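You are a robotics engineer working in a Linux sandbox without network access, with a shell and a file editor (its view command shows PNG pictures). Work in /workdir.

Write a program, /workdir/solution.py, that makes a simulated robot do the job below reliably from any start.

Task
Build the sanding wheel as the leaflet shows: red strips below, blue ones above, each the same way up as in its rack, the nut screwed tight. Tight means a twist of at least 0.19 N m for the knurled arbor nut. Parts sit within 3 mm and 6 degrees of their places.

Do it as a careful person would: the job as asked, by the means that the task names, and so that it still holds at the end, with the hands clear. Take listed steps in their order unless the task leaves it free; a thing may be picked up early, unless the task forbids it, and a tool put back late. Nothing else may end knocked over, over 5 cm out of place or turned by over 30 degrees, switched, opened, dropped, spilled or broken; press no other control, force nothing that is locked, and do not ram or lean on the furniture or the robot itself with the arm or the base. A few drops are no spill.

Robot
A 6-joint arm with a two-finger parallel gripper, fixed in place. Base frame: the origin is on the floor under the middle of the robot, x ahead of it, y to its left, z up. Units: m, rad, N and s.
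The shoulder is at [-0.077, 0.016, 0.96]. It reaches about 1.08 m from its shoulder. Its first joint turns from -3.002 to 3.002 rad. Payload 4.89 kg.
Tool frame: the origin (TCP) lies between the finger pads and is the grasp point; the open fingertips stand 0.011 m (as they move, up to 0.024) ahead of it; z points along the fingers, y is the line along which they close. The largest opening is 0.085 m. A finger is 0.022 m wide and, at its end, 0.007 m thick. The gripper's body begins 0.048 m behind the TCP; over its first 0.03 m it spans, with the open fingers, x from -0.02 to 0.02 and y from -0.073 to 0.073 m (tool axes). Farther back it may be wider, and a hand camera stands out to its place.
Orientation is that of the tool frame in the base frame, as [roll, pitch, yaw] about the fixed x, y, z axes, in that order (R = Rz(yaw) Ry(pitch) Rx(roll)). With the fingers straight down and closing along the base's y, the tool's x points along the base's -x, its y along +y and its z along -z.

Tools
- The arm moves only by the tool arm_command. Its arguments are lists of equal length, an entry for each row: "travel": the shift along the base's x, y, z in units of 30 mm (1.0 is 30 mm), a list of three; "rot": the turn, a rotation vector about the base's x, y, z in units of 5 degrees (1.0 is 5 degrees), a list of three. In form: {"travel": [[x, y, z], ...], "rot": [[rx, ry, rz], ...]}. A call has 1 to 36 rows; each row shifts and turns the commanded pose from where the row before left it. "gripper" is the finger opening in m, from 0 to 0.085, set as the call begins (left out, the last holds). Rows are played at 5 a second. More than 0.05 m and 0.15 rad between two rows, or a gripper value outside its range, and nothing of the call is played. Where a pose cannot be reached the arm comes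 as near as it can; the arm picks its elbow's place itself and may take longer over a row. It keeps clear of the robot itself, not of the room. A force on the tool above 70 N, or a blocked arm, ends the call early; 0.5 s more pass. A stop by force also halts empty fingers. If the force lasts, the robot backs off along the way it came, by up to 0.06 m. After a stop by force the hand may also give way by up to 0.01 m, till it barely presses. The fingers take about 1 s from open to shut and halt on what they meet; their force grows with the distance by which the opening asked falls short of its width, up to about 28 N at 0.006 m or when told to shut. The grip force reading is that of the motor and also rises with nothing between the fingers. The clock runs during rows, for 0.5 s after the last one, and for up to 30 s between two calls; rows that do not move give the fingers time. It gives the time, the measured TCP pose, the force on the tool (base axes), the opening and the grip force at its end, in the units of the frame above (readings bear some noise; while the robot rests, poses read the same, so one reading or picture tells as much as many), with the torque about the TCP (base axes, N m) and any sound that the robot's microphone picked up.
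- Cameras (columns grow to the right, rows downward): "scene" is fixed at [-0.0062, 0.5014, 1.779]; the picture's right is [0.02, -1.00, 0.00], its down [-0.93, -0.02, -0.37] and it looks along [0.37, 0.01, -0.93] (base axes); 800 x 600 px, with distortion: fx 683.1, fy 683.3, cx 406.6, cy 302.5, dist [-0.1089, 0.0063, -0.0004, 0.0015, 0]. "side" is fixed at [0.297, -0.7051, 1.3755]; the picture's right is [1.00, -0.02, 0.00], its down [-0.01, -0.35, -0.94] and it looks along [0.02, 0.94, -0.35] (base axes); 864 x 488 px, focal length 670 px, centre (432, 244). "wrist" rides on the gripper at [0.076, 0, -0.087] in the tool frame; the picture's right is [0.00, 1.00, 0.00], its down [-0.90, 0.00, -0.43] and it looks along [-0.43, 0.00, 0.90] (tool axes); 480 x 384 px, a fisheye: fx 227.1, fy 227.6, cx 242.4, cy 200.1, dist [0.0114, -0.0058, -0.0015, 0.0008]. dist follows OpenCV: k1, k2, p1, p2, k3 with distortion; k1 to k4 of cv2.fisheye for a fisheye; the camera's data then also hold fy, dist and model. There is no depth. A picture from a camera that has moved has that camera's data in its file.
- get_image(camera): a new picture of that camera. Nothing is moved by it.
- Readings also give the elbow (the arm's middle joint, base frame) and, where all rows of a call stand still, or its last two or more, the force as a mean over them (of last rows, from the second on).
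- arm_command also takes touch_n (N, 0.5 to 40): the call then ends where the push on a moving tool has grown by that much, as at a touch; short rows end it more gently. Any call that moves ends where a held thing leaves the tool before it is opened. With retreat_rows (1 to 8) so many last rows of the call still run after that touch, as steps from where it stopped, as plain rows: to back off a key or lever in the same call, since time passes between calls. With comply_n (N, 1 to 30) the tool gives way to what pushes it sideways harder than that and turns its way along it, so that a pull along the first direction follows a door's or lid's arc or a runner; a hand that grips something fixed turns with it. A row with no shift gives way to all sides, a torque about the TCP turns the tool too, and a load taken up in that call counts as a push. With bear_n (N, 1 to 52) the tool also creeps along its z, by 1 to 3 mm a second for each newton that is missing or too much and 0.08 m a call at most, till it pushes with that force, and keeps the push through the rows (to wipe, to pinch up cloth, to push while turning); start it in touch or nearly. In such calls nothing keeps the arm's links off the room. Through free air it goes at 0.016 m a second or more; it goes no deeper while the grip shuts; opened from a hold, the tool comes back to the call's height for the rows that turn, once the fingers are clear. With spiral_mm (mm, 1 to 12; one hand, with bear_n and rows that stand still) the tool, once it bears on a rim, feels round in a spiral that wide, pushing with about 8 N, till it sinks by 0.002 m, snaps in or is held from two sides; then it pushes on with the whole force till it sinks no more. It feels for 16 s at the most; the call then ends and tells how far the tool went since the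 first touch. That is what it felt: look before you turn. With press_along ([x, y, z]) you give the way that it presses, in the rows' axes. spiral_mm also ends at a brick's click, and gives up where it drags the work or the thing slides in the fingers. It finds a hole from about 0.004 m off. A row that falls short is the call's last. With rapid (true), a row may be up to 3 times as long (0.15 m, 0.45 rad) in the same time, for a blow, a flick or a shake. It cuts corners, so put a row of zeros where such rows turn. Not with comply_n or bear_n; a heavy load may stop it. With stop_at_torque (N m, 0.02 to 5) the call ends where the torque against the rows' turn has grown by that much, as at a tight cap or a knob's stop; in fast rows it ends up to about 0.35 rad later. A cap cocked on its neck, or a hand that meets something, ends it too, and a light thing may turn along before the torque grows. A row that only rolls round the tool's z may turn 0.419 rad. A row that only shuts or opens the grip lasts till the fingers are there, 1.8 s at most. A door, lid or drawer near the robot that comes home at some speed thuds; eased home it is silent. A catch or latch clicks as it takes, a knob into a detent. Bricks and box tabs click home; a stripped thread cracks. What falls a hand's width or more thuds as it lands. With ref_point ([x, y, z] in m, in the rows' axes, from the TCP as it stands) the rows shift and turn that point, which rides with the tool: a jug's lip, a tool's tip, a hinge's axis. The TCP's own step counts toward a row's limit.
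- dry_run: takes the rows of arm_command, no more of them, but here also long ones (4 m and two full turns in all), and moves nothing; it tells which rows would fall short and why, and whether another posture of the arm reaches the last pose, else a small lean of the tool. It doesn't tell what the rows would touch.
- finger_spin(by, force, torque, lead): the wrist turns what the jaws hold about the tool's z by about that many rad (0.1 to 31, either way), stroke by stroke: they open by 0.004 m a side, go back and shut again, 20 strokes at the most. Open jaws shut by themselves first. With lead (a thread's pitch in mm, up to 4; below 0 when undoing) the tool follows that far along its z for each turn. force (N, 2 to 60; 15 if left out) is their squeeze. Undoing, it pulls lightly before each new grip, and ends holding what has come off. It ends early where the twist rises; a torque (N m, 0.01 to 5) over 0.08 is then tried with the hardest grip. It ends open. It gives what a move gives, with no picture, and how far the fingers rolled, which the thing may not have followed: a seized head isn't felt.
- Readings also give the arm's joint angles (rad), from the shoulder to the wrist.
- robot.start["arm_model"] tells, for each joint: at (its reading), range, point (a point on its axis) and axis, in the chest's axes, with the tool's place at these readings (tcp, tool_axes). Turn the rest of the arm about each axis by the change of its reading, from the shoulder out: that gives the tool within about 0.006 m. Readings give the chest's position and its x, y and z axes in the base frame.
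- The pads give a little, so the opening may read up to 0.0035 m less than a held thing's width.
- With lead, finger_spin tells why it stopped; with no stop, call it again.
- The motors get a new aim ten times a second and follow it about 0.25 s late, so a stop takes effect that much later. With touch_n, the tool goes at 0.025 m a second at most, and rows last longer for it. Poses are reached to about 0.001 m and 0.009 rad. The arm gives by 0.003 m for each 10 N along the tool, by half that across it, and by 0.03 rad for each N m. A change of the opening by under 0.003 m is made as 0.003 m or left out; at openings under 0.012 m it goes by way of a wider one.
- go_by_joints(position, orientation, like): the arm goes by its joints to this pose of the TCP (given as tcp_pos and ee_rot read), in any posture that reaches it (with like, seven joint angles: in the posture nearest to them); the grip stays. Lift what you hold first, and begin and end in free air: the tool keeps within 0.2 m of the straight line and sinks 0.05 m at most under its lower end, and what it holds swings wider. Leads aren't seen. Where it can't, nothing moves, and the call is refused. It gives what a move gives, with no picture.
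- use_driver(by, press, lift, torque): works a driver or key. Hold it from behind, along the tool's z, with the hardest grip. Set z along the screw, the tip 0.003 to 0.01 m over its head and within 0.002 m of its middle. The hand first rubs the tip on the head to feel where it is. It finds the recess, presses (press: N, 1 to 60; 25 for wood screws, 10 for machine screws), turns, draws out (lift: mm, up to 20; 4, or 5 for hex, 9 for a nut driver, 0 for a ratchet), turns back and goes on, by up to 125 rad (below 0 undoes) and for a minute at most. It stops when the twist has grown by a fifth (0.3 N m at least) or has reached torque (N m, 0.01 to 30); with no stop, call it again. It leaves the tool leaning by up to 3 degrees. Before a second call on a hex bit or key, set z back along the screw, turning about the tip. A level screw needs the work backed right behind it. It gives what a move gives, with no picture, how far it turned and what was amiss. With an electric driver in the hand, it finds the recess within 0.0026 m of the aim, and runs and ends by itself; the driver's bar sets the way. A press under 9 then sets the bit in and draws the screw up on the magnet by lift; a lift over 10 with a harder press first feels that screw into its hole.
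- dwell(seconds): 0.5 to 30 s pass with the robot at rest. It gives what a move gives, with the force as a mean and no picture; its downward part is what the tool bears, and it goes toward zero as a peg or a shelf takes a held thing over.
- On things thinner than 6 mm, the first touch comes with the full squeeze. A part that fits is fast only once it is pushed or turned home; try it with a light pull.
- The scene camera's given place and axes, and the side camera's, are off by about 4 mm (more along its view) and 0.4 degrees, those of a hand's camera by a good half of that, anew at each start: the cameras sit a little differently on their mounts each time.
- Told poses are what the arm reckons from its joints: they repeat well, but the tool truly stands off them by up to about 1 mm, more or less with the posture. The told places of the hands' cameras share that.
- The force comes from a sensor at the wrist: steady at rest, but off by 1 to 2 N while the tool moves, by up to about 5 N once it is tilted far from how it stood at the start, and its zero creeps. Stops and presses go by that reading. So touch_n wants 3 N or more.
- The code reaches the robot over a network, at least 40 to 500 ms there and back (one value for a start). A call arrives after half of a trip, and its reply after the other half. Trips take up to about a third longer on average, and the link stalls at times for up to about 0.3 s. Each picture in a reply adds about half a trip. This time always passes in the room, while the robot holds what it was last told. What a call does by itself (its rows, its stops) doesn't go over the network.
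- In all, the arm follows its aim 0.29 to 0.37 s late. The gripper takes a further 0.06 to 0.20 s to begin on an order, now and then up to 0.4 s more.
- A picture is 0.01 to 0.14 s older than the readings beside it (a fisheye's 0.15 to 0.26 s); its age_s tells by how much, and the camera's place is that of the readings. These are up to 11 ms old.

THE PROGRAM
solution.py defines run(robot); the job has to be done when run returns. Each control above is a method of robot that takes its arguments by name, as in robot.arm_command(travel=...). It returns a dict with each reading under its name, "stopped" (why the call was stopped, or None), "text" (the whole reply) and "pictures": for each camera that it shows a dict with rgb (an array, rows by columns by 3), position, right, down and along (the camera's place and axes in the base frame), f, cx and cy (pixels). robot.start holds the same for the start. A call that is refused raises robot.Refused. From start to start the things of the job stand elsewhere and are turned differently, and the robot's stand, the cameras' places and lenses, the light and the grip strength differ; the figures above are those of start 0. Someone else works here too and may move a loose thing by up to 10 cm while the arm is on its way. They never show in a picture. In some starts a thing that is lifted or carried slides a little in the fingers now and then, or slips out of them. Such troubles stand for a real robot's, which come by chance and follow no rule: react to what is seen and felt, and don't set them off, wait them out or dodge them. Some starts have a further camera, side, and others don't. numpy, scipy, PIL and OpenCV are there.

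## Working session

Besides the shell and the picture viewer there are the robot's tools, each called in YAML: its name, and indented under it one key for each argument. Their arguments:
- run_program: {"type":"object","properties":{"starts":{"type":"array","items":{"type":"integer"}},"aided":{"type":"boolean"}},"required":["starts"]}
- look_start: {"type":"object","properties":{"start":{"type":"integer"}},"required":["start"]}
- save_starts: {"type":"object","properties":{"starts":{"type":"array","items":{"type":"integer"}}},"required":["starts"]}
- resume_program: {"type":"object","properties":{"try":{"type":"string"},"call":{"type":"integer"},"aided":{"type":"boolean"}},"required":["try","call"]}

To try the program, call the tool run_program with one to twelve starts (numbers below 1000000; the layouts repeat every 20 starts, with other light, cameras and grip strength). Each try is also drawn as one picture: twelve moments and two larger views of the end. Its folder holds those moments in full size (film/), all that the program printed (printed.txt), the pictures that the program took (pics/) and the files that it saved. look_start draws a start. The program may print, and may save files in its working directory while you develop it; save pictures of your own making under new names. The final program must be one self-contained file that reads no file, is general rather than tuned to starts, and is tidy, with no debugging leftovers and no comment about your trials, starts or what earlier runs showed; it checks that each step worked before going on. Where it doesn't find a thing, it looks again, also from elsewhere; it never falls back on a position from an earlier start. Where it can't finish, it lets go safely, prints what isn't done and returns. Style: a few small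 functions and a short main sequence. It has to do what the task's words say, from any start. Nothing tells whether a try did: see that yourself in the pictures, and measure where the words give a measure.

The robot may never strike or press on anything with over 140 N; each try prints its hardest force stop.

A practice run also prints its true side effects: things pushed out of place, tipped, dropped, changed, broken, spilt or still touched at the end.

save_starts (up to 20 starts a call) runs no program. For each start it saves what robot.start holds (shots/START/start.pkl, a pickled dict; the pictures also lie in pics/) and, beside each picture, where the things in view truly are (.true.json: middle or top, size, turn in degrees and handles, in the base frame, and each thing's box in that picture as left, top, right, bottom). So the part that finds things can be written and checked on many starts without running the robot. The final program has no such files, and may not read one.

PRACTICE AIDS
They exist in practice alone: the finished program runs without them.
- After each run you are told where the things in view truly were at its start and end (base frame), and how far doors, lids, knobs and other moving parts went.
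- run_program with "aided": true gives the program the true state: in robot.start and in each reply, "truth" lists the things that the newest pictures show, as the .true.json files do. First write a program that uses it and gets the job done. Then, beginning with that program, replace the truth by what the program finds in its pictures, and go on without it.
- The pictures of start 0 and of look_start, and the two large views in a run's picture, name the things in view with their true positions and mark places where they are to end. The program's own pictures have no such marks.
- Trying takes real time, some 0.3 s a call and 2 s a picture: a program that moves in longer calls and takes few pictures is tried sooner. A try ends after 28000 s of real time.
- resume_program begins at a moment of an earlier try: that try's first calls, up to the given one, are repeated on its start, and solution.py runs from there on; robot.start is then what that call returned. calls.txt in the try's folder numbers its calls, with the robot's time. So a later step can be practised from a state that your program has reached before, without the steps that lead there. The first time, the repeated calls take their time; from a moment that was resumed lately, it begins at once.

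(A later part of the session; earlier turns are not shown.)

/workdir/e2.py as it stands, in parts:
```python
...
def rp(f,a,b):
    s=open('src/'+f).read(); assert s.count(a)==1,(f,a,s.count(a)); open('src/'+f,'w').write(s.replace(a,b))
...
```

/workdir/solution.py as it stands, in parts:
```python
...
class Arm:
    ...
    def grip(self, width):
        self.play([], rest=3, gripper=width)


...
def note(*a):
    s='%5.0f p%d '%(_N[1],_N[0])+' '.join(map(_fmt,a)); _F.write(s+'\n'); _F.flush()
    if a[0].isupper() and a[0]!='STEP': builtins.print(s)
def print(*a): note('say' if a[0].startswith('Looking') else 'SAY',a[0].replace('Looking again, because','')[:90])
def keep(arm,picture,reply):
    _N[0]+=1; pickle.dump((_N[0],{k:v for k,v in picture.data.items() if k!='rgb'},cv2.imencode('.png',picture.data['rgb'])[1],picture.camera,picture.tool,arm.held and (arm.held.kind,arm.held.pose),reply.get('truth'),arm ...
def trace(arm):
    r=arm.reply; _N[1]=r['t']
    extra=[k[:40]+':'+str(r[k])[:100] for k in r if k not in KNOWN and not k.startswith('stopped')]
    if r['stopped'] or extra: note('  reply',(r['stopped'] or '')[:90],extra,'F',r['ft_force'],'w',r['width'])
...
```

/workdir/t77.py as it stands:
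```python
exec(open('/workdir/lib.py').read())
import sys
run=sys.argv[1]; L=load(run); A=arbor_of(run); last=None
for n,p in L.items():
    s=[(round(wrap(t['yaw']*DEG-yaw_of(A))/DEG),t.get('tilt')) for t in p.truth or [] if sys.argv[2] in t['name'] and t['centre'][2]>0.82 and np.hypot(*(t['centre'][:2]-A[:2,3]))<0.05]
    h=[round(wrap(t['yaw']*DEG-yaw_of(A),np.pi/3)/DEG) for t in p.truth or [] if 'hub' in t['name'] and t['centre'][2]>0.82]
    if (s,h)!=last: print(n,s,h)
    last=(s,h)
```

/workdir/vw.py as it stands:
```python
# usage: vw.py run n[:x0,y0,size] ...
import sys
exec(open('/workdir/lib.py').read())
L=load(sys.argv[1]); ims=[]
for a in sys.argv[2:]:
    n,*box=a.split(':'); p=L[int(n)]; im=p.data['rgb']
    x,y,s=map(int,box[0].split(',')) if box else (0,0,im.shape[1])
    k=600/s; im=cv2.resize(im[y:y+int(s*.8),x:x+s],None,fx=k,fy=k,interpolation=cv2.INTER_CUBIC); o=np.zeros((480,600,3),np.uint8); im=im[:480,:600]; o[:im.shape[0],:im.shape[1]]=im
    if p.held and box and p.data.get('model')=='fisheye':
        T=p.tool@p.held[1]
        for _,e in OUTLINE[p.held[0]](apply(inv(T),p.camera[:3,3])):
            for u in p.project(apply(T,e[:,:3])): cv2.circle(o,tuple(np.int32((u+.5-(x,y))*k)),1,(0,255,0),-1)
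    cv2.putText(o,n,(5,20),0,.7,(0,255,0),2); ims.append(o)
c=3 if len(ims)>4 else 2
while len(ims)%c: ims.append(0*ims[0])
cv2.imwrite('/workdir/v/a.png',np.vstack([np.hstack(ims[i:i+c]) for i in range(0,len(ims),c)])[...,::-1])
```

run_program:
  starts: [132,133,134,135,136,137,138,139,140,141,142,143]
  aided: true

```text
start 132: the program ran to its end; ended at 1061 s after 552 calls; force stops 0; side effects: none; picture: runs/038_start132/film.png
truly, at the start (base frame, m): flange disc middle [0.115, 0.63, 0.744], turned 108.0 degrees; flange disc middle [0.294, 0.426, 0.744], turned -167.0 degrees; flange disc middle [0.473, 0.232, 0.744], turned -109.0 degrees; slotted hub middle [0.204, 0.498, 0.758], turned 77.0 degrees; long sanding strip middle [0.227, 0.721, 0.763], turned 34.0 degrees; long sanding strip middle [0.249, 0.69, 0.763], turned 34.0 degrees; long sanding strip middle [0.27, 0.658, 0.763], turned 34.0 degrees; long sanding strip middle [0.291, 0.626, 0.763], turned 34.0 degrees; long sanding strip middle [0.312, 0.595, 0.763], turned 34.0 degrees; long sanding strip middle [0.333, 0.563, 0.763], turned 34.0 degrees; slotted hub middle [0.351, 0.342, 0.758], turned 111.0 degrees; short sanding strip middle [0.478, 0.459, 0.763], turned 45.0 degrees; short sanding strip middle [0.505, 0.433, 0.763], turned 45.0 degrees; short sanding strip middle [0.532, 0.406, 0.763], turned 45.0 degrees; short sanding strip middle [0.559, 0.379, 0.763], turned 45.0 degrees; short sanding strip middle [0.586, 0.352, 0.763], turned 45.0 degrees
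truly, at the end (base frame, m): flange disc middle [0.375, 0.503, 0.902], turned 80.0 degrees; flange disc middle [0.375, 0.502, 0.814], turned 87.0 degrees; flange disc middle [0.375, 0.502, 0.858], turned -110.0 degrees; slotted hub middle [0.375, 0.502, 0.88], turned 76.0 degrees; long sanding strip middle [0.386, 0.544, 0.835], turned 75.0 degrees; long sanding strip middle [0.344, 0.533, 0.835], turned 135.0 degrees; long sanding strip middle [0.333, 0.492, 0.835], turned -165.0 degrees; long sanding strip middle [0.363, 0.461, 0.835], turned -105.0 degrees; long sanding strip middle [0.405, 0.472, 0.835], turned -45.0 degrees; long sanding strip middle [0.416, 0.513, 0.835], turned 15.0 degrees; slotted hub middle [0.375, 0.502, 0.836], turned 135.0 degrees; short sanding strip middle [0.349, 0.527, 0.879], turned 136.0 degrees; short sanding strip middle [0.34, 0.492, 0.879], turned -164.0 degrees; short sanding strip middle [0.366, 0.467, 0.879], turned -104.0 degrees; short sanding strip middle [0.4, 0.477, 0.879], turned -45.0 degrees; short sanding strip middle [0.383, 0.537, 0.879], turned 76.0 degrees
 1050 p113 SAY The wheel is built and the nut is tight.

start 133: the program ran to its end; ended at 1242 s after 557 calls; force stops 0; side effects: none; picture: runs/038_start133/film.png
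truly, at the start (base frame, m): flange disc middle [0.18, 0.611, 0.744], turned 115.0 degrees; flange disc middle [0.112, 0.682, 0.744], turned 49.0 degrees; flange disc middle [0.459, 0.281, 0.744], turned -28.0 degrees; slotted hub middle [0.245, 0.535, 0.758], turned -127.0 degrees; long sanding strip middle [0.205, 0.728, 0.763], turned 45.0 degrees; long sanding strip middle [0.232, 0.702, 0.763], turned 45.0 degrees; long sanding strip middle [0.259, 0.675, 0.763], turned 45.0 degrees; long sanding strip middle [0.286, 0.648, 0.763], turned 45.0 degrees; long sanding strip middle [0.313, 0.621, 0.763], turned 45.0 degrees; long sanding strip middle [0.34, 0.594, 0.763], turned 45.0 degrees; slotted hub middle [0.363, 0.37, 0.758], turned -133.0 degrees; short sanding strip middle [0.467, 0.467, 0.763], turned 45.0 degrees; short sanding strip middle [0.494, 0.44, 0.763], turned 45.0 degrees; short sanding strip middle [0.521, 0.413, 0.763], turned 45.0 degrees; short sanding strip middle [0.547, 0.386, 0.763], turned 45.0 degrees; short sanding strip middle [0.574, 0.359, 0.763], turned 45.0 degrees
truly, at the end (base frame, m): flange disc middle [0.375, 0.502, 0.814], turned 94.0 degrees; flange disc middle [0.375, 0.503, 0.902], turned -161.0 degrees; flange disc middle [0.375, 0.502, 0.858], turned 32.0 degrees; slotted hub middle [0.375, 0.502, 0.88], turned -164.0 degrees; long sanding strip middle [0.386, 0.544, 0.835], turned 75.0 degrees; long sanding strip middle [0.416, 0.514, 0.835], turned 15.0 degrees; long sanding strip middle [0.344, 0.533, 0.835], turned 135.0 degrees; long sanding strip middle [0.333, 0.491, 0.835], turned -165.0 degrees; long sanding strip middle [0.364, 0.461, 0.835], turned -105.0 degrees; long sanding strip middle [0.405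, 0.472, 0.835], turned -45.0 degrees; slotted hub middle [0.375, 0.502, 0.836], turned -105.0 degrees; short sanding strip middle [0.34, 0.492, 0.879], turned -164.0 degrees; short sanding strip middle [0.349, 0.527, 0.879], turned 136.0 degrees; short sanding strip middle [0.366, 0.467, 0.879], turned -104.0 degrees; short sanding strip middle [0.401, 0.477, 0.879], turned -44.0 degrees; short sanding strip middle [0.383, 0.537, 0.879], turned 76.0 degrees
 1229 p109 SAY The wheel is built and the nut is tight.

start 134: the program ran to its end; ended at 1503 s after 704 calls; force stops 0; side effects: none; picture: runs/038_start134/film.png
truly, at the start (base frame, m): flange disc middle [0.249, 0.561, 0.744], turned 98.0 degrees; flange disc middle [0.407, 0.434, 0.744], turned 28.0 degrees; flange disc middle [0.605, 0.344, 0.744], turned 162.0 degrees; slotted hub middle [0.137, 0.701, 0.758], turned 21.0 degrees; long sanding strip middle [0.315, 0.721, 0.763], turned 27.0 degrees; long sanding strip middle [0.332, 0.687, 0.763], turned 27.0 degrees; long sanding strip middle [0.349, 0.653, 0.763], turned 27.0 degrees; long sanding strip middle [0.366, 0.619, 0.763], turned 27.0 degrees; long sanding strip middle [0.383, 0.585, 0.763], turned 27.0 degrees; long sanding strip middle [0.4, 0.552, 0.763], turned 27.0 degrees; slotted hub middle [0.513, 0.412, 0.758], turned 134.0 degrees; short sanding strip middle [0.565, 0.504, 0.763], turned 46.0 degrees; short sanding strip middle [0.592, 0.478, 0.763], turned 46.0 degrees; short sanding strip middle [0.62, 0.451, 0.763], turned 46.0 degrees; short sanding strip middle [0.647, 0.425, 0.763], turned 46.0 degrees; short sanding strip middle [0.674, 0.398, 0.763], turned 46.0 degrees
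truly, at the end (base frame, m): flange disc middle [0.48, 0.537, 0.902], turned 99.0 degrees; flange disc middle [0.481, 0.538, 0.814], turned 88.0 degrees; flange disc middle [0.481, 0.537, 0.858], turned 162.0 degrees; slotted hub middle [0.481, 0.537, 0.88], turned 15.0 degrees; long sanding strip middle [0.492, 0.579, 0.835], turned 75.0 degrees; long sanding strip middle [0.522, 0.549, 0.835], turned 15.0 degrees; long sanding strip middle [0.451, 0.568, 0.835], turned 135.0 degrees; long sanding strip middle [0.439, 0.527, 0.835], turned -165.0 degrees; long sanding strip middle [0.469, 0.496, 0.835], turned -105.0 degrees; long sanding strip middle [0.511, 0.507, 0.835], turned -45.0 degrees; slotted hub middle [0.481, 0.537, 0.836], turned -165.0 degrees; short sanding strip middle [0.446, 0.527, 0.879], turned -165.0 degrees; short sanding strip middle [0.455, 0.562, 0.879], turned 136.0 degrees; short sanding strip middle [0.472, 0.502, 0.879], turned -104.0 degrees; short sanding strip middle [0.506, 0.512, 0.879], turned -45.0 degrees; short sanding strip middle [0.49, 0.572, 0.879], turned 72.0 degrees
 1491 p138 SAY The wheel is built and the nut is tight.

start 135: the program ran to its end; ended at 1117 s after 564 calls; force stops 0; side effects: none; picture: runs/038_start135/film.png
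truly, at the start (base frame, m): flange disc middle [0.263, 0.552, 0.744], turned -72.0 degrees; flange disc middle [0.291, 0.655, 0.744], turned -53.0 degrees; flange disc middle [0.516, 0.316, 0.744], turned 118.0 degrees; slotted hub middle [0.138, 0.717, 0.758], turned 84.0 degrees; long sanding strip middle [0.263, 0.801, 0.763], turned 46.0 degrees; long sanding strip middle [0.29, 0.774, 0.763], turned 46.0 degrees; long sanding strip middle [0.318, 0.748, 0.763], turned 46.0 degrees; long sanding strip middle [0.345, 0.721, 0.763], turned 46.0 degrees; long sanding strip middle [0.372, 0.695, 0.763], turned 46.0 degrees; long sanding strip middle [0.399, 0.668, 0.763], turned 46.0 degrees; slotted hub middle [0.473, 0.484, 0.758], turned -140.0 degrees; short sanding strip middle [0.538, 0.538, 0.763], turned 45.0 degrees; short sanding strip middle [0.564, 0.511, 0.763], turned 45.0 degrees; short sanding strip middle [0.591, 0.484, 0.763], turned 45.0 degrees; short sanding strip middle [0.618, 0.457, 0.763], turned 45.0 degrees; short sanding strip middle [0.645, 0.43, 0.763], turned 45.0 degrees
truly, at the end (base frame, m): flange disc middle [0.445, 0.573, 0.858], turned -58.0 degrees; flange disc middle [0.446, 0.573, 0.814], turned 157.0 degrees; flange disc middle [0.445, 0.573, 0.902], turned 179.0 degrees; slotted hub middle [0.445, 0.573, 0.88], turned 75.0 degrees; long sanding strip middle [0.458, 0.614, 0.835], turned 74.0 degrees; long sanding strip middle [0.487, 0.583, 0.835], turned 14.0 degrees; long sanding strip middle [0.416, 0.604, 0.835], turned 134.0 degrees; long sanding strip middle [0.404, 0.562, 0.835], turned -166.0 degrees; long sanding strip middle [0.433, 0.532, 0.835], turned -106.0 degrees; long sanding strip middle [0.475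, 0.542, 0.835], turned -46.0 degrees; slotted hub middle [0.445, 0.573, 0.836], turned -46.0 degrees; short sanding strip middle [0.411, 0.564, 0.879], turned -165.0 degrees; short sanding strip middle [0.42, 0.598, 0.879], turned 135.0 degrees; short sanding strip middle [0.436, 0.538, 0.879], turned -105.0 degrees; short sanding strip middle [0.471, 0.548, 0.879], turned -45.0 degrees; short sanding strip middle [0.455, 0.608, 0.879], turned 75.0 degrees
 1105 p110 SAY The wheel is built and the nut is tight.

start 136: the program ran to its end; ended at 1187 s after 608 calls; force stops 0; side effects: none; picture: runs/038_start136/film.png
truly, at the start (base frame, m): flange disc middle [0.232, 0.803, 0.744], turned 159.0 degrees; flange disc middle [0.287, 0.632, 0.744], turned -135.0 degrees; flange disc middle [0.487, 0.496, 0.744], turned -105.0 degrees; slotted hub middle [0.345, 0.588, 0.758], turned -136.0 degrees; long sanding strip middle [0.334, 0.825, 0.763], turned 48.0 degrees; long sanding strip middle [0.362, 0.8, 0.763], turned 48.0 degrees; long sanding strip middle [0.39, 0.774, 0.763], turned 48.0 degrees; long sanding strip middle [0.418, 0.749, 0.763], turned 48.0 degrees; long sanding strip middle [0.447, 0.724, 0.763], turned 48.0 degrees; long sanding strip middle [0.475, 0.698, 0.763], turned 48.0 degrees; slotted hub middle [0.57, 0.44, 0.758], turned 63.0 degrees; short sanding strip middle [0.572, 0.591, 0.763], turned 42.0 degrees; short sanding strip middle [0.598, 0.563, 0.763], turned 42.0 degrees; short sanding strip middle [0.623, 0.535, 0.763], turned 42.0 degrees; short sanding strip middle [0.649, 0.507, 0.763], turned 42.0 degrees; short sanding strip middle [0.674, 0.478, 0.763], turned 42.0 degrees
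truly, at the end (base frame, m): flange disc middle [0.48, 0.609, 0.902], turned -126.0 degrees; flange disc middle [0.481, 0.608, 0.858], turned 180.0 degrees; flange disc middle [0.48, 0.608, 0.814], turned -77.0 degrees; slotted hub middle [0.481, 0.608, 0.836], turned -165.0 degrees; long sanding strip middle [0.491, 0.65, 0.835], turned 75.0 degrees; long sanding strip middle [0.522, 0.619, 0.835], turned 15.0 degrees; long sanding strip middle [0.45, 0.639, 0.835], turned 135.0 degrees; long sanding strip middle [0.439, 0.597, 0.835], turned -165.0 degrees; long sanding strip middle [0.47, 0.567, 0.835], turned -105.0 degrees; long sanding strip middle [0.511, 0.578, 0.835], turned -45.0 degrees; slotted hub middle [0.48, 0.608, 0.88], turned 135.0 degrees; short sanding strip middle [0.471, 0.573, 0.879], turned -104.0 degrees; short sanding strip middle [0.455, 0.634, 0.879], turned 135.0 degrees; short sanding strip middle [0.446, 0.599, 0.879], turned -164.0 degrees; short sanding strip middle [0.506, 0.583, 0.879], turned -44.0 degrees; short sanding strip middle [0.489, 0.643, 0.879], turned 75.0 degrees
 1175 p113 SAY The wheel is built and the nut is tight.

start 137: the program ran to its end; ended at 959 s after 545 calls; force stops 0; side effects: none; picture: runs/038_start137/film.png
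truly, at the start (base frame, m): flange disc middle [0.234, 0.612, 0.744], turned -63.0 degrees; flange disc middle [0.271, 0.489, 0.744], turned 119.0 degrees; flange disc middle [0.536, 0.228, 0.744], turned 58.0 degrees; slotted hub middle [0.43, 0.777, 0.758], turned -74.0 degrees; long sanding strip middle [0.243, 0.724, 0.763], turned 51.0 degrees; long sanding strip middle [0.272, 0.7, 0.763], turned 51.0 degrees; long sanding strip middle [0.302, 0.676, 0.763], turned 51.0 degrees; long sanding strip middle [0.331, 0.652, 0.763], turned 51.0 degrees; long sanding strip middle [0.361, 0.628, 0.763], turned 51.0 degrees; long sanding strip middle [0.39, 0.604, 0.763], turned 51.0 degrees; slotted hub middle [0.464, 0.283, 0.758], turned -151.0 degrees; short sanding strip middle [0.548, 0.465, 0.763], turned 41.0 degrees; short sanding strip middle [0.573, 0.436, 0.763], turned 41.0 degrees; short sanding strip middle [0.597, 0.408, 0.763], turned 41.0 degrees; short sanding strip middle [0.622, 0.379, 0.763], turned 41.0 degrees; short sanding strip middle [0.647, 0.35, 0.763], turned 41.0 degrees
truly, at the end (base frame, m): flange disc middle [0.446, 0.502, 0.858], turned -91.0 degrees; flange disc middle [0.445, 0.502, 0.814], turned 105.0 degrees; flange disc middle [0.445, 0.502, 0.902], turned 57.0 degrees; slotted hub middle [0.445, 0.502, 0.88], turned -165.0 degrees; long sanding strip middle [0.456, 0.543, 0.835], turned 75.0 degrees; long sanding strip middle [0.487, 0.513, 0.835], turned 15.0 degrees; long sanding strip middle [0.415, 0.532, 0.835], turned 135.0 degrees; long sanding strip middle [0.404, 0.49, 0.835], turned -165.0 degrees; long sanding strip middle [0.435, 0.46, 0.835], turned -105.0 degrees; long sanding strip middle [0.476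, 0.471, 0.835], turned -45.0 degrees; slotted hub middle [0.446, 0.502, 0.836], turned -105.0 degrees; short sanding strip middle [0.41, 0.493, 0.879], turned -165.0 degrees; short sanding strip middle [0.42, 0.528, 0.879], turned 135.0 degrees; short sanding strip middle [0.436, 0.467, 0.879], turned -105.0 degrees; short sanding strip middle [0.47, 0.476, 0.879], turned -45.0 degrees; short sanding strip middle [0.454, 0.537, 0.879], turned 75.0 degrees
  948 p107 SAY The wheel is built and the nut is tight.

start 138: the program ran to its end; ended at 985 s after 602 calls; force stops 0; side effects: none; picture: runs/038_start138/film.png
truly, at the start (base frame, m): flange disc middle [0.563, 0.133, 0.744], turned 174.0 degrees; flange disc middle [0.475, 0.265, 0.744], turned -148.0 degrees; flange disc middle [0.47, -0.03, 0.744], turned -20.0 degrees; slotted hub middle [0.572, -0.05, 0.758], turned 32.0 degrees; long sanding strip middle [0.588, 0.396, 0.763], turned 14.0 degrees; long sanding strip middle [0.598, 0.36, 0.763], turned 14.0 degrees; long sanding strip middle [0.607, 0.323, 0.763], turned 14.0 degrees; long sanding strip middle [0.616, 0.286, 0.763], turned 14.0 degrees; long sanding strip middle [0.626, 0.249, 0.763], turned 14.0 degrees; long sanding strip middle [0.635, 0.212, 0.763], turned 14.0 degrees; slotted hub middle [0.451, 0.071, 0.758], turned 44.0 degrees; short sanding strip middle [0.66, 0.0, 0.763], turned 0.0 degrees; short sanding strip middle [0.66, -0.038, 0.763], turned 0.0 degrees; short sanding strip middle [0.66, -0.076, 0.763], turned 0.0 degrees; short sanding strip middle [0.66, -0.114, 0.763], turned 0.0 degrees; short sanding strip middle [0.66, -0.152, 0.763], turned 0.0 degrees
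truly, at the end (base frame, m): flange disc middle [0.62, 0.09, 0.814], turned 9.0 degrees; flange disc middle [0.62, 0.09, 0.902], turned 166.0 degrees; flange disc middle [0.62, 0.09, 0.858], turned -18.0 degrees; slotted hub middle [0.62, 0.09, 0.836], turned 32.0 degrees; long sanding strip middle [0.656, 0.113, 0.835], turned 32.0 degrees; long sanding strip middle [0.658, 0.07, 0.835], turned -28.0 degrees; long sanding strip middle [0.618, 0.133, 0.835], turned 92.0 degrees; long sanding strip middle [0.582, 0.11, 0.835], turned 152.0 degrees; long sanding strip middle [0.583, 0.067, 0.835], turned -148.0 degrees; long sanding strip middle [0.621, 0.047, 0.835], turned -88.0 degrees; slotted hub middle [0.62, 0.09, 0.88], turned 88.0 degrees; short sanding strip middle [0.588, 0.073, 0.879], turned -152.0 degrees; short sanding strip middle [0.622, 0.126, 0.879], turned 87.0 degrees; short sanding strip middle [0.59, 0.109, 0.879], turned 147.0 degrees; short sanding strip middle [0.619, 0.054, 0.879], turned -92.0 degrees; short sanding strip middle [0.652, 0.107, 0.879], turned 28.0 degrees
  974 p120 SAY The wheel is built and the nut is tight.

start 139: the program ran to its end; ended at 1380 s after 749 calls; force stops 0; side effects: none; picture: runs/038_start139/film.png
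truly, at the start (base frame, m): flange disc middle [0.122, 0.645, 0.744], turned 22.0 degrees; flange disc middle [0.32, 0.522, 0.744], turned 136.0 degrees; flange disc middle [0.491, 0.302, 0.744], turned 33.0 degrees; slotted hub middle [0.175, 0.553, 0.758], turned 48.0 degrees; long sanding strip middle [0.231, 0.746, 0.763], turned 40.0 degrees; long sanding strip middle [0.255, 0.717, 0.763], turned 40.0 degrees; long sanding strip middle [0.28, 0.688, 0.763], turned 40.0 degrees; long sanding strip middle [0.305, 0.659, 0.763], turned 40.0 degrees; long sanding strip middle [0.329, 0.63, 0.763], turned 40.0 degrees; long sanding strip middle [0.354, 0.601, 0.763], turned 40.0 degrees; slotted hub middle [0.447, 0.369, 0.758], turned 139.0 degrees; short sanding strip middle [0.515, 0.459, 0.763], turned 51.0 degrees; short sanding strip middle [0.545, 0.435, 0.763], turned 51.0 degrees; short sanding strip middle [0.574, 0.411, 0.763], turned 51.0 degrees; short sanding strip middle [0.603, 0.387, 0.763], turned 51.0 degrees; short sanding strip middle [0.633, 0.363, 0.763], turned 51.0 degrees
truly, at the end (base frame, m): flange disc middle [0.445, 0.502, 0.902], turned 97.0 degrees; flange disc middle [0.445, 0.502, 0.814], turned 123.0 degrees; flange disc middle [0.446, 0.502, 0.858], turned 63.0 degrees; slotted hub middle [0.446, 0.502, 0.88], turned 15.0 degrees; long sanding strip middle [0.457, 0.543, 0.835], turned 74.0 degrees; long sanding strip middle [0.487, 0.513, 0.835], turned 14.0 degrees; long sanding strip middle [0.416, 0.533, 0.835], turned 134.0 degrees; long sanding strip middle [0.404, 0.491, 0.835], turned -166.0 degrees; long sanding strip middle [0.434, 0.46, 0.835], turned -106.0 degrees; long sanding strip middle [0.476, 0.471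, 0.835], turned -46.0 degrees; slotted hub middle [0.446, 0.502, 0.836], turned -166.0 degrees; short sanding strip middle [0.411, 0.493, 0.879], turned -165.0 degrees; short sanding strip middle [0.42, 0.527, 0.879], turned 135.0 degrees; short sanding strip middle [0.436, 0.467, 0.879], turned -105.0 degrees; short sanding strip middle [0.471, 0.476, 0.879], turned -45.0 degrees; short sanding strip middle [0.455, 0.537, 0.879], turned 75.0 degrees
 1370 p148 SAY The wheel is built and the nut is tight.

start 140: the program ran to its end; ended at 1427 s after 704 calls; force stops 0; side effects: none; picture: runs/038_start140/film.png
truly, at the start (base frame, m): flange disc middle [0.249, 0.616, 0.744], turned 27.0 degrees; flange disc middle [0.318, 0.532, 0.744], turned 100.0 degrees; flange disc middle [0.37, 0.449, 0.744], turned -15.0 degrees; slotted hub middle [0.112, 0.631, 0.758], turned -23.0 degrees; long sanding strip middle [0.276, 0.728, 0.763], turned 45.0 degrees; long sanding strip middle [0.303, 0.702, 0.763], turned 45.0 degrees; long sanding strip middle [0.33, 0.675, 0.763], turned 45.0 degrees; long sanding strip middle [0.356, 0.648, 0.763], turned 45.0 degrees; long sanding strip middle [0.383, 0.621, 0.763], turned 45.0 degrees; long sanding strip middle [0.41, 0.594, 0.763], turned 45.0 degrees; slotted hub middle [0.462, 0.24, 0.758], turned -13.0 degrees; short sanding strip middle [0.521, 0.459, 0.763], turned 43.0 degrees; short sanding strip middle [0.547, 0.431, 0.763], turned 43.0 degrees; short sanding strip middle [0.573, 0.404, 0.763], turned 43.0 degrees; short sanding strip middle [0.599, 0.376, 0.763], turned 43.0 degrees; short sanding strip middle [0.625, 0.349, 0.763], turned 43.0 degrees
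truly, at the end (base frame, m): flange disc middle [0.445, 0.503, 0.902], turned -18.0 degrees; flange disc middle [0.445, 0.502, 0.858], turned -13.0 degrees; flange disc middle [0.446, 0.503, 0.814], turned 119.0 degrees; slotted hub middle [0.445, 0.502, 0.88], turned 133.0 degrees; long sanding strip middle [0.457, 0.544, 0.835], turned 74.0 degrees; long sanding strip middle [0.487, 0.513, 0.835], turned 14.0 degrees; long sanding strip middle [0.416, 0.533, 0.835], turned 134.0 degrees; long sanding strip middle [0.404, 0.492, 0.835], turned -166.0 degrees; long sanding strip middle [0.434, 0.461, 0.835], turned -106.0 degrees; long sanding strip middle [0.475, 0.471, 0.835], turned -46.0 degrees; slotted hub middle [0.445, 0.502, 0.836], turned 14.0 degrees; short sanding strip middle [0.435, 0.467, 0.879], turned -107.0 degrees; short sanding strip middle [0.421, 0.528, 0.879], turned 133.0 degrees; short sanding strip middle [0.41, 0.494, 0.879], turned -167.0 degrees; short sanding strip middle [0.471, 0.476, 0.879], turned -45.0 degrees; short sanding strip middle [0.455, 0.536, 0.879], turned 73.0 degrees
 1415 p139 SAY The wheel is built and the nut is tight.

start 141: the program ran to its end; ended at 1206 s after 630 calls; force stops 0; side effects: none; picture: runs/038_start141/film.png
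truly, at the start (base frame, m): flange disc middle [0.41, 0.545, 0.744], turned 164.0 degrees; flange disc middle [0.417, 0.797, 0.744], turned 123.0 degrees; flange disc middle [0.599, 0.347, 0.744], turned -142.0 degrees; slotted hub middle [0.448, 0.378, 0.758], turned 66.0 degrees; long sanding strip middle [0.393, 0.692, 0.763], turned 45.0 degrees; long sanding strip middle [0.419, 0.665, 0.763], turned 45.0 degrees; long sanding strip middle [0.446, 0.638, 0.763], turned 45.0 degrees; long sanding strip middle [0.473, 0.611, 0.763], turned 45.0 degrees; long sanding strip middle [0.5, 0.584, 0.763], turned 45.0 degrees; long sanding strip middle [0.526, 0.557, 0.763], turned 45.0 degrees; slotted hub middle [0.642, 0.186, 0.758], turned -160.0 degrees; short sanding strip middle [0.642, 0.452, 0.763], turned 43.0 degrees; short sanding strip middle [0.668, 0.425, 0.763], turned 43.0 degrees; short sanding strip middle [0.694, 0.397, 0.763], turned 43.0 degrees; short sanding strip middle [0.72, 0.369, 0.763], turned 43.0 degrees; short sanding strip middle [0.746, 0.341, 0.763], turned 43.0 degrees
truly, at the end (base frame, m): flange disc middle [0.551, 0.467, 0.858], turned 138.0 degrees; flange disc middle [0.551, 0.467, 0.902], turned -163.0 degrees; flange disc middle [0.552, 0.467, 0.814], turned -126.0 degrees; slotted hub middle [0.552, 0.467, 0.836], turned 137.0 degrees; long sanding strip middle [0.561, 0.509, 0.835], turned 77.0 degrees; long sanding strip middle [0.593, 0.479, 0.835], turned 17.0 degrees; long sanding strip middle [0.521, 0.496, 0.835], turned 137.0 degrees; long sanding strip middle [0.511, 0.455, 0.835], turned -163.0 degrees; long sanding strip middle [0.542, 0.425, 0.835], turned -103.0 degrees; long sanding strip middle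 [0.583, 0.437, 0.835], turned -43.0 degrees; slotted hub middle [0.551, 0.467, 0.88], turned -103.0 degrees; short sanding strip middle [0.543, 0.432, 0.879], turned -103.0 degrees; short sanding strip middle [0.525, 0.492, 0.879], turned 137.0 degrees; short sanding strip middle [0.517, 0.457, 0.879], turned -163.0 degrees; short sanding strip middle [0.577, 0.442, 0.879], turned -43.0 degrees; short sanding strip middle [0.559, 0.502, 0.879], turned 76.0 degrees
 1193 p122 SAY The wheel is built and the nut is tight.

start 142: the program ran to its end; ended at 1103 s after 553 calls; force stops 0; side effects: none; picture: runs/038_start142/film.png
truly, at the start (base frame, m): flange disc middle [0.281, 0.607, 0.744], turned 13.0 degrees; flange disc middle [0.487, 0.4, 0.744], turned -20.0 degrees; flange disc middle [0.645, 0.294, 0.744], turned 35.0 degrees; slotted hub middle [0.383, 0.441, 0.758], turned 132.0 degrees; long sanding strip middle [0.347, 0.728, 0.763], turned 45.0 degrees; long sanding strip middle [0.373, 0.702, 0.763], turned 45.0 degrees; long sanding strip middle [0.4, 0.675, 0.763], turned 45.0 degrees; long sanding strip middle [0.427, 0.648, 0.763], turned 45.0 degrees; long sanding strip middle [0.454, 0.621, 0.763], turned 45.0 degrees; long sanding strip middle [0.481, 0.594, 0.763], turned 45.0 degrees; slotted hub middle [0.407, 0.538, 0.758], turned -41.0 degrees; short sanding strip middle [0.598, 0.468, 0.763], turned 44.0 degrees; short sanding strip middle [0.625, 0.44, 0.763], turned 44.0 degrees; short sanding strip middle [0.651, 0.413, 0.763], turned 44.0 degrees; short sanding strip middle [0.677, 0.385, 0.763], turned 44.0 degrees; short sanding strip middle [0.703, 0.358, 0.763], turned 44.0 degrees
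truly, at the end (base frame, m): flange disc middle [0.517, 0.502, 0.902], turned -17.0 degrees; flange disc middle [0.517, 0.502, 0.814], turned 84.0 degrees; flange disc middle [0.516, 0.502, 0.858], turned 34.0 degrees; slotted hub middle [0.517, 0.502, 0.88], turned 75.0 degrees; long sanding strip middle [0.528, 0.544, 0.835], turned 74.0 degrees; long sanding strip middle [0.558, 0.512, 0.835], turned 14.0 degrees; long sanding strip middle [0.487, 0.534, 0.835], turned 134.0 degrees; long sanding strip middle [0.474, 0.492, 0.835], turned -166.0 degrees; long sanding strip middle [0.504, 0.461, 0.835], turned -106.0 degrees; long sanding strip middle [0.546, 0.471, 0.835], turned -46.0 degrees; slotted hub middle [0.516, 0.502, 0.836], turned -46.0 degrees; short sanding strip middle [0.507, 0.468, 0.879], turned -105.0 degrees; short sanding strip middle [0.491, 0.528, 0.879], turned 135.0 degrees; short sanding strip middle [0.482, 0.493, 0.879], turned -165.0 degrees; short sanding strip middle [0.542, 0.477, 0.879], turned -45.0 degrees; short sanding strip middle [0.526, 0.537, 0.879], turned 75.0 degrees
 1091 p112 SAY The wheel is built and the nut is tight.

start 143: the program ran to its end; ended at 1046 s after 584 calls; force stops 0; side effects: none; picture: runs/038_start143/film.png
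truly, at the start (base frame, m): flange disc middle [0.279, 0.443, 0.744], turned 18.0 degrees; flange disc middle [0.187, 0.63, 0.744], turned 1.0 degrees; flange disc middle [0.525, 0.246, 0.744], turned 128.0 degrees; slotted hub middle [0.446, 0.371, 0.758], turned -14.0 degrees; long sanding strip middle [0.316, 0.697, 0.763], turned 45.0 degrees; long sanding strip middle [0.343, 0.671, 0.763], turned 45.0 degrees; long sanding strip middle [0.37, 0.644, 0.763], turned 45.0 degrees; long sanding strip middle [0.397, 0.617, 0.763], turned 45.0 degrees; long sanding strip middle [0.424, 0.59, 0.763], turned 45.0 degrees; long sanding strip middle [0.451, 0.564, 0.763], turned 45.0 degrees; slotted hub middle [0.38, 0.499, 0.758], turned 99.0 degrees; short sanding strip middle [0.564, 0.426, 0.763], turned 52.0 degrees; short sanding strip middle [0.594, 0.403, 0.763], turned 52.0 degrees; short sanding strip middle [0.624, 0.38, 0.763], turned 52.0 degrees; short sanding strip middle [0.654, 0.356, 0.763], turned 52.0 degrees; short sanding strip middle [0.684, 0.333, 0.763], turned 52.0 degrees
truly, at the end (base frame, m): flange disc middle [0.481, 0.467, 0.814], turned 2.0 degrees; flange disc middle [0.48, 0.466, 0.902], turned 71.0 degrees; flange disc middle [0.48, 0.467, 0.858], turned 142.0 degrees; slotted hub middle [0.481, 0.467, 0.88], turned 14.0 degrees; long sanding strip middle [0.493, 0.508, 0.835], turned 74.0 degrees; long sanding strip middle [0.523, 0.477, 0.835], turned 14.0 degrees; long sanding strip middle [0.451, 0.497, 0.835], turned 134.0 degrees; long sanding strip middle [0.439, 0.456, 0.835], turned -166.0 degrees; long sanding strip middle [0.469, 0.425, 0.835], turned -106.0 degrees; long sanding strip middle [0.511, 0.436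, 0.835], turned -46.0 degrees; slotted hub middle [0.481, 0.467, 0.836], turned 14.0 degrees; short sanding strip middle [0.491, 0.502, 0.879], turned 74.0 degrees; short sanding strip middle [0.456, 0.493, 0.879], turned 134.0 degrees; short sanding strip middle [0.446, 0.458, 0.879], turned -166.0 degrees; short sanding strip middle [0.471, 0.432, 0.879], turned -106.0 degrees; short sanding strip middle [0.506, 0.441, 0.879], turned -46.0 degrees
 1034 p116 SAY The wheel is built and the nut is tight.
```

```bash
cd /workdir && for d in runs/038_*; do echo "== $d"; grep -E " say | skew " $d/notes.txt | cut -c1-140; done; python3 t80.py 038
```

```text
== runs/038_start132
  462 p58 skew [0.75, -0.25, -1.25, 0.25, 1.25, 0.25]
  812 p102 skew [3.75, 1.75, 1.25, 1.25, 0.75, 0.75]
== runs/038_start133
  525 p56 skew [0.5, 1.0, -1.0, -1.5, 2.0, 0.5]
  938 p97 skew [2.38, 1.88, 2.38, 1.38, 2.88, 0.38]
== runs/038_start134
  417 p43 say  the red part is not in the fingers.
  618 p63 say  the red part is not in the fingers.
  805 p86 skew [0.0, 0.0, 0.0, 1.0, 1.0, 1.0]
 1215 p126 skew [2.5, 1.5, 1.5, -12.5, -1.5, 2.5]
 1240 p127 skew [1.75, 1.25, 1.25, -2.25, -1.75, 1.25]
== runs/038_start135
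  464 p54 skew [-0.75, -1.75, -1.75, -2.75, 0.25, -0.75]
  826 p95 skew [-0.25, -1.25, -0.25, 2.75, -0.75, 0.25]
  844 p96 say  the fingers did not shut on the nut part.
== runs/038_start136
  550 p60 skew [0.75, 0.25, 0.25, 0.25, 0.25, 2.25]
  927 p102 skew [-0.12, -0.62, -0.12, 0.38, 2.37, 1.87]
== runs/038_start137
  405 p56 skew [-1.38, 0.63, -0.37, -1.38, -0.88, 0.13]
  716 p96 skew [0.38, -0.12, -1.12, -1.62, 2.37, 1.38]
== runs/038_start138
  415 p61 skew [0.38, -0.12, -0.62, -4.62, 0.88, -0.62]
  436 p62 skew [1.75, 1.25, 2.75, 0.25, 1.75, 2.75]
  724 p108 skew [-3.25, -1.75, -1.25, -1.75, -2.25, 3.25]
== runs/038_start139
  286 p34 say  the red part is not in the fingers.
  617 p78 skew [0.0, 0.0, 0.5, 1.0, 2.0, 0.5]
  858 p107 say  the blue part is not in the fingers.
 1132 p137 skew [0.5, 0.5, 0.0, -0.5, 0.0, -1.5]
== runs/038_start140
  491 p54 say  the disc part is not in the fingers.
  552 p62 skew [-1.62, -2.12, -1.12, -0.63, 1.38, -0.12]
  576 p64 say  the hub part is not in the fingers.
  923 p101 say  the blue part is not in the fingers.
 1165 p128 skew [-0.5, -2.0, -3.5, 0.0, -1.5, 1.0]
== runs/038_start141
  441 p51 say  the disc part is not where it was.
  562 p69 skew [2.75, 2.25, 2.25, 1.25, 1.25, 0.25]
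  952 p111 skew [1.5, 0.5, 0.5, 0.0, 4.0, 1.5]
== runs/038_start142
  488 p60 skew [-2.0, -1.5, -1.5, -0.5, 0.0, 4.0]
  846 p101 skew [-0.25, 0.75, -0.25, 2.75, -0.25, 1.75]
== runs/038_start143
  132 p17 say  the hub part is not where it was.
  481 p62 skew [-0.75, 0.25, -0.75, 1.25, -1.25, -1.75]
  800 p105 skew [-1.5, -1.5, 0.5, 3.0, -1.5, 1.5]
038_start132  | hub  0:  0  0  0  0  0  0 | hub  1:  0  1  1  1  1
038_start133  | hub  0:  0  0  0  0  0  0 | hub  1:  1  1  1  1  1
038_start134  | hub  0:  0  0  0  0  0  0 | hub  0:  0 -3  1  0  1
038_start135  | hub -1: -1 -1 -1 -1 -1 -1 | hub  0:  0  0  0  0  0
038_start136  | hub -0:  0  0  0  0 -0 -0 | hub  0:  1  0  0  1  1
038_start137  | hub -0: -0 -0 -0 -0 -0 -0 | hub -0: -0 -0 -0 -0 -0
038_start138  | hub  2:  2  2  2  2  2  2 | hub -2: -2 -2 -3 -3 -2
038_start139  | hub -1: -1 -1 -1 -1 -1 -1 | hub  0:  0  0  0 -0 -0
038_start140  | hub -1: -1 -1 -1 -1 -1 -1 | hub -2: -0 -2 -2 -2 -2
038_start141  | hub  2:  2  2  2  2  2  2 | hub  2:  2  1  2  2  2
038_start142  | hub -1: -1 -1 -1 -1 -1 -1 | hub  0:  0  0  0  0  0
038_start143  | hub -1: -1 -1 -1 -1 -1 -1 | hub -1: -1 -1 -1 -1 -1
[(0, 56), (1, 50), (2, 23), (3, 3)] [(0, 121), (1, 9), (2, 1), (3, 1)]
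```

```bash
cd /workdir && python3 t77.py 038_start134 short | tail -8; python3 t77.py 038_start138 long | tail -8; python3 vw.py 038_start134 125:170,160,150 126:170,160,150 127:170,160,150 128
```

```text
109 [(-121, 2), (-180, 2), (-61, 2), (1, 0)] [-1, 0]
110 [(-121, 2), (-180, 2), (-61, 2), (0, 1)] [-1, 0]
114 [(-117, 2), (-176, 2), (-57, 1), (3, 1), (119, 1)] [3, 0]
115 [(-118, 2), (-178, 2), (-58, 1), (3, 1), (116, 1)] [1, 0]
116 [(-119, 2), (-178, 2), (-58, 1), (3, 1), (116, 0)] [1, 0]
120 [(-119, 2), (-179, 2), (-59, 2), (3, 1), (116, 1)] [1, 0]
121 [(-119, 2), (-179, 2), (-59, 2), (2, 2), (117, 1)] [1, 0]
127 [(-120, 2), (-179, 2), (-59, 2), (0, 2), (117, 1)] [0, 0]
77 [(122, 2), (62, 2), (-178, 2), (-118, 2), (-58, 2), (2, 2)] [2, 1]
87 [(122, 2), (62, 2), (-178, 2), (-118, 2), (-58, 2), (2, 2)] [2, -2]
89 [(122, 2), (62, 2), (-178, 2), (-118, 2), (-58, 2), (2, 2)] [2, -1]
94 [(122, 2), (62, 2), (-178, 2), (-118, 2), (-58, 2), (2, 2)] [2, -3]
95 [(122, 2), (62, 2), (-178, 2), (-118, 2), (-58, 2), (2, 2)] [2, -2]
100 [(122, 2), (62, 2), (-178, 2), (-118, 2), (-58, 2), (2, 2)] [2, -5]
101 [(122, 2), (62, 2), (-178, 2), (-118, 2), (-58, 2), (2, 2)] [2, -3]
102 [(122, 2), (62, 2), (-178, 2), (-118, 2), (-58, 2), (2, 2)] [2, -2]
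```

View /workdir/v/a.png

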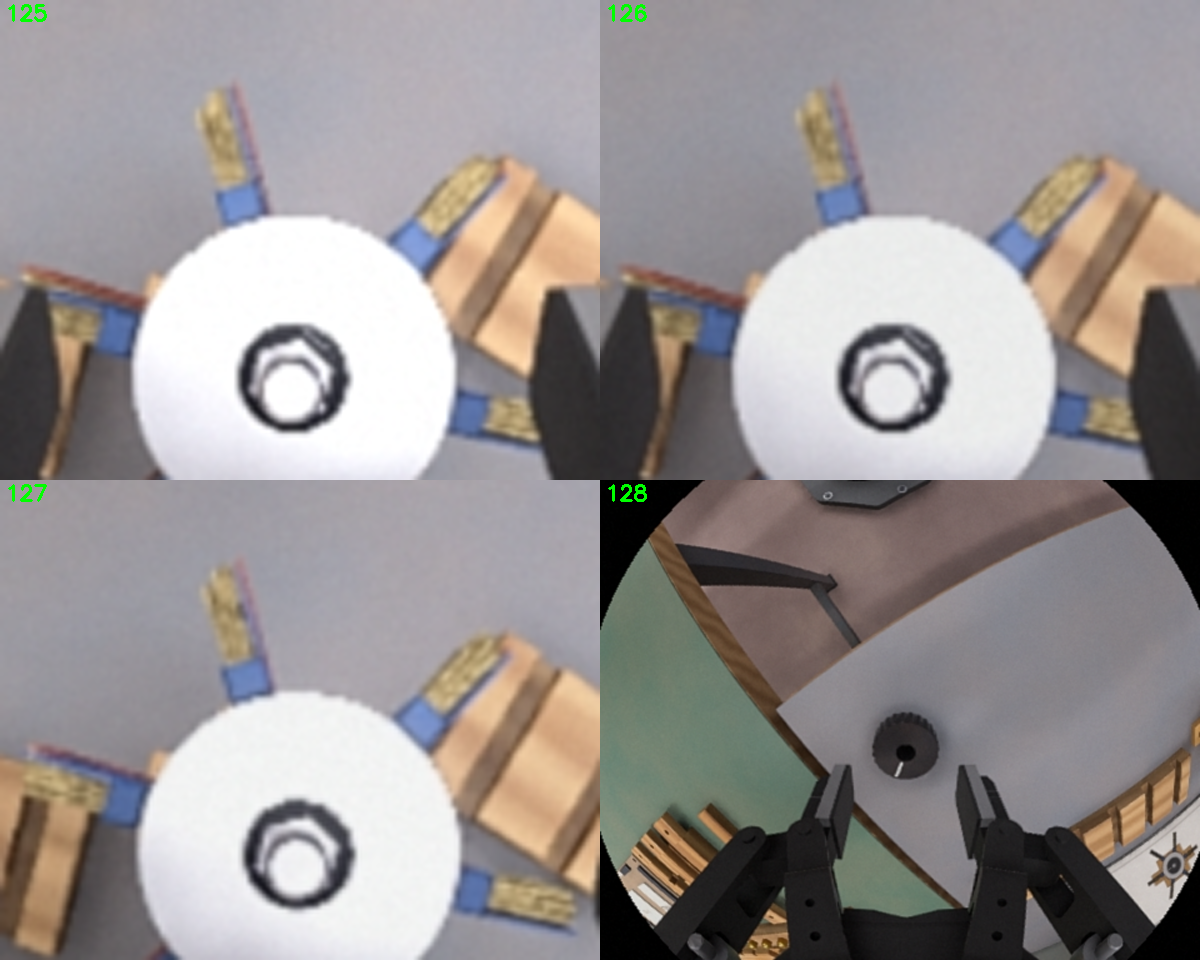

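```bash
cd /workdir && python3 - <<'E'
exec(open('/workdir/e2.py').read())
rp('f_moves.py','''    viewpoint = arm.tool
    for _ in range(2):''','''    arm.grip(0.085)
    viewpoint = arm.tool
    for _ in range(2):''')
E
./nt.sh 038_start135 826 900 | head -20; ./build.sh final; awk 'length>120{print FILENAME": "FNR": "length}' solution.py | wc -l; awk 'length>125{print FNR": "length}' solution.py; python3 -m pyflakes solution.py 2>&1 | head; grep -n "#" solution.py | grep -v -- "# ----" | cut -c1-150
```

```text
826 p94 on arbor disc 0.943 0.493 [-0.4 0.0 -0.6 |-0.0]
826 p95 skew [-0.25, -1.25, -0.25, 2.75, -0.75, 0.25]
826 p95 STEP 17 nut
833 p95 take nut [59.7 -139.0 18.5 |0.0] [59.7 -139.0 25.9 | -180.0 0.0 -94.9] 0.012
833 p96 refit nut 0.776 [-0.8 0.1 0.0 |0.0]
844 p96 say  the fingers did not shut on the nut part.
862 p99 STEP 17 nut
868 p99 take nut [137.0 -133.3 18.5 |0.0] [137.0 -133.3 25.9 | 180.0 0.0 -102.9] 0.012
868 p100 refit nut 0.780 [0.4 0.1 0.0 |0.0]
876 p101 held nut 0.680 [-0.5 0.4 -0.1 |-0.0]
878 p101 rooms [3, 3, 3, 3, 3, 3, 3, 3, 3, 3, 2, 2, 2, 2, 2, 2, 2, 2, 2, 2, 2, 2, 2, -1000]
883 p102 held nut 0.660 [-0.0 0.0 -0.3 | -0.0 0.0 0.0]
888 p102   reply touch 9 F [0.4, 0.2, 0.3] w 0.036
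888 p102 lower nut [0.4 -0.1 8.8 | -0.1 0.1 -0.1]
891 p103 on arbor nut 0.942 0.908 [0.1 0.8 7.0 |-0.0]
896 p104 on arbor nut 0.996 0.899 [-0.1 1.0 6.9 |-0.0]
899 p104 spin None 18.326 [0.9 0.1 10.9 | 179.6 0.2 119.9]
1470 solution.py
25
418: 128
469: 127
917: 126
930: 126
1039: 126
1040: 126
python3.13: No module named pyflakes
18:# Sizes of the kit.
24:NUT_HEAD = 12.5 * MM  # its knurled part, with a white mark on top and a boss below
29:TABLE_FRONT = 0.20  # how far before the arbor the table ends
30:OTHER_JOBS = ((-2, -0.44, 0.26), (0.43, 2, 0.06), (0.64, 2, 0.26))  # from and to x beside the arbor, and how high
31:TILT = {"disc": 35, "hub": 35, "nut": 0, "red": 0, "blue": 0}  # degrees; keeps the palm off the stud
32:PAD_PLACE = {0: 0, 12: 3.5 * MM, 24: -5 * MM, 35: -7.7 * MM}  # where a ring lies across the pads at each tilt
33:SLACK = 13 * MM  # how much wider than a part the fingers open
34:SEATED = {"disc": 3 * MM, "hub": 3 * MM, "red": 3 * MM, "blue": 3 * MM, "nut": 12 * MM}  # the nut: on its thread
35:PITCH, TIGHT = 1.25, 0.32  # mm and N m
36:GLARE = 190  # where the table looks brighter than this, a lamp is mirrored in it
177:# An outline is a list of (layer, edges); each row of edges is a point and the edge's direction.
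393:    plain = body | (points[:, 1] > -0.25)  # the edge of the backing blurs into the bristles
532:    STEP = np.repeat([MM, DEG / 2], 3)  # the arm takes its aim in these steps
540:        self.bias = np.zeros(3)  # how far from where they are seen the slots are felt to be
541:        self.held = None  # a thing with its pose in the tool frame
745:# A solid is a list of planes that close it in from the sides and from above.
929:        self.doubt = None  # where a thing could not be taken
930:        self.sides = np.array([arbor[:3, :3] @ unit(-k * np.pi / 3) for k in range(4)])  # right, before and left of the wheel
1072:FIRST_VIEWS = [(0, 0.05, 0.36), (-0.2, 0.05, 0.36), (0.2, 0.05, 0.36)]  # in the arbor's frame
1380:        angles -= np.median(angles) / 2  # a turn of the hub shows twice as large
```

```bash
cd /workdir && python3 - <<'E'
import ast,re,collections
s=open('solution.py').read(); t=ast.parse(s)
names=collections.Counter(re.findall(r'[A-Za-z_]\w*',s))
for n in ast.walk(t):
    if isinstance(n,(ast.FunctionDef,ast.ClassDef)) and names[n.name]<2: print('unused def',n.name)
for n in t.body:
    if isinstance(n,ast.Assign):
        for x in ast.walk(n.targets[0]):
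            if isinstance(x,ast.Name) and names[x.id]<2: print('unused const',x.id)
for f in ast.walk(t):
    if isinstance(f,ast.FunctionDef):
        st={x.id for x in ast.walk(f) if isinstance(x,ast.Name) and isinstance(x.ctx,ast.Store)}|{a.arg for a in f.args.args}
        ld={x.id for x in ast.walk(f) if isinstance(x,ast.Name) and isinstance(x.ctx,ast.Load)}
        u=st-ld-{'_','self'}
        if u: print(f.name,'unused',u)
L=sorted(((f.end_lineno-f.lineno+1,f.name) for f in ast.walk(t) if isinstance(f,ast.FunctionDef)),reverse=True); print(len(L),L[:12])
print([m for m in ('note(','keep(','trace(','truth','open(') if m in s])
E
grep -n 'camera="wrist"\|"scene"\|look(' solution.py | cut -c1-140
```

```text
unused def run
leaflet_outline unused {'eye'}
152 [(37, 'fit'), (27, 'take'), (21, 'read_layout'), (21, 'fetch'), (20, 'tighten'), (20, 'slide_on'), (20, 'build'), (19, 'rough_grasps'), (19, 'how_it_lies'), (18, 'enter_slot'), (17, 'project'), (17, 'match')]
[]
557:    def look(self, camera="wrist"):
1100:    scene = Picture(arm.robot.start["pictures"]["scene"])
1108:        arbor = find_arbor(arm.look(), frame)
1120:        pictures.append(arm.look())
1131:    return [arm.look() for x, y, z in spots if any(
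1182:    picture = arm.look()
1285:            see_grip(arm, arm.look(), sliding=False)
1305:    see_grip(arm, arm.look(), sliding=True)
1313:    T = bench.find_fitted([arm.look()], place)
1341:    picture = arm.look()
1363:        angle = yaw_of(inv(hub.pose) @ see_hub(arm.look(), hub))
1369:    if bench.find_fitted([arm.look()], place) is None:
1378:        picture = arm.look()
1398:        nut = bench.find_fitted([arm.look()], place)
```

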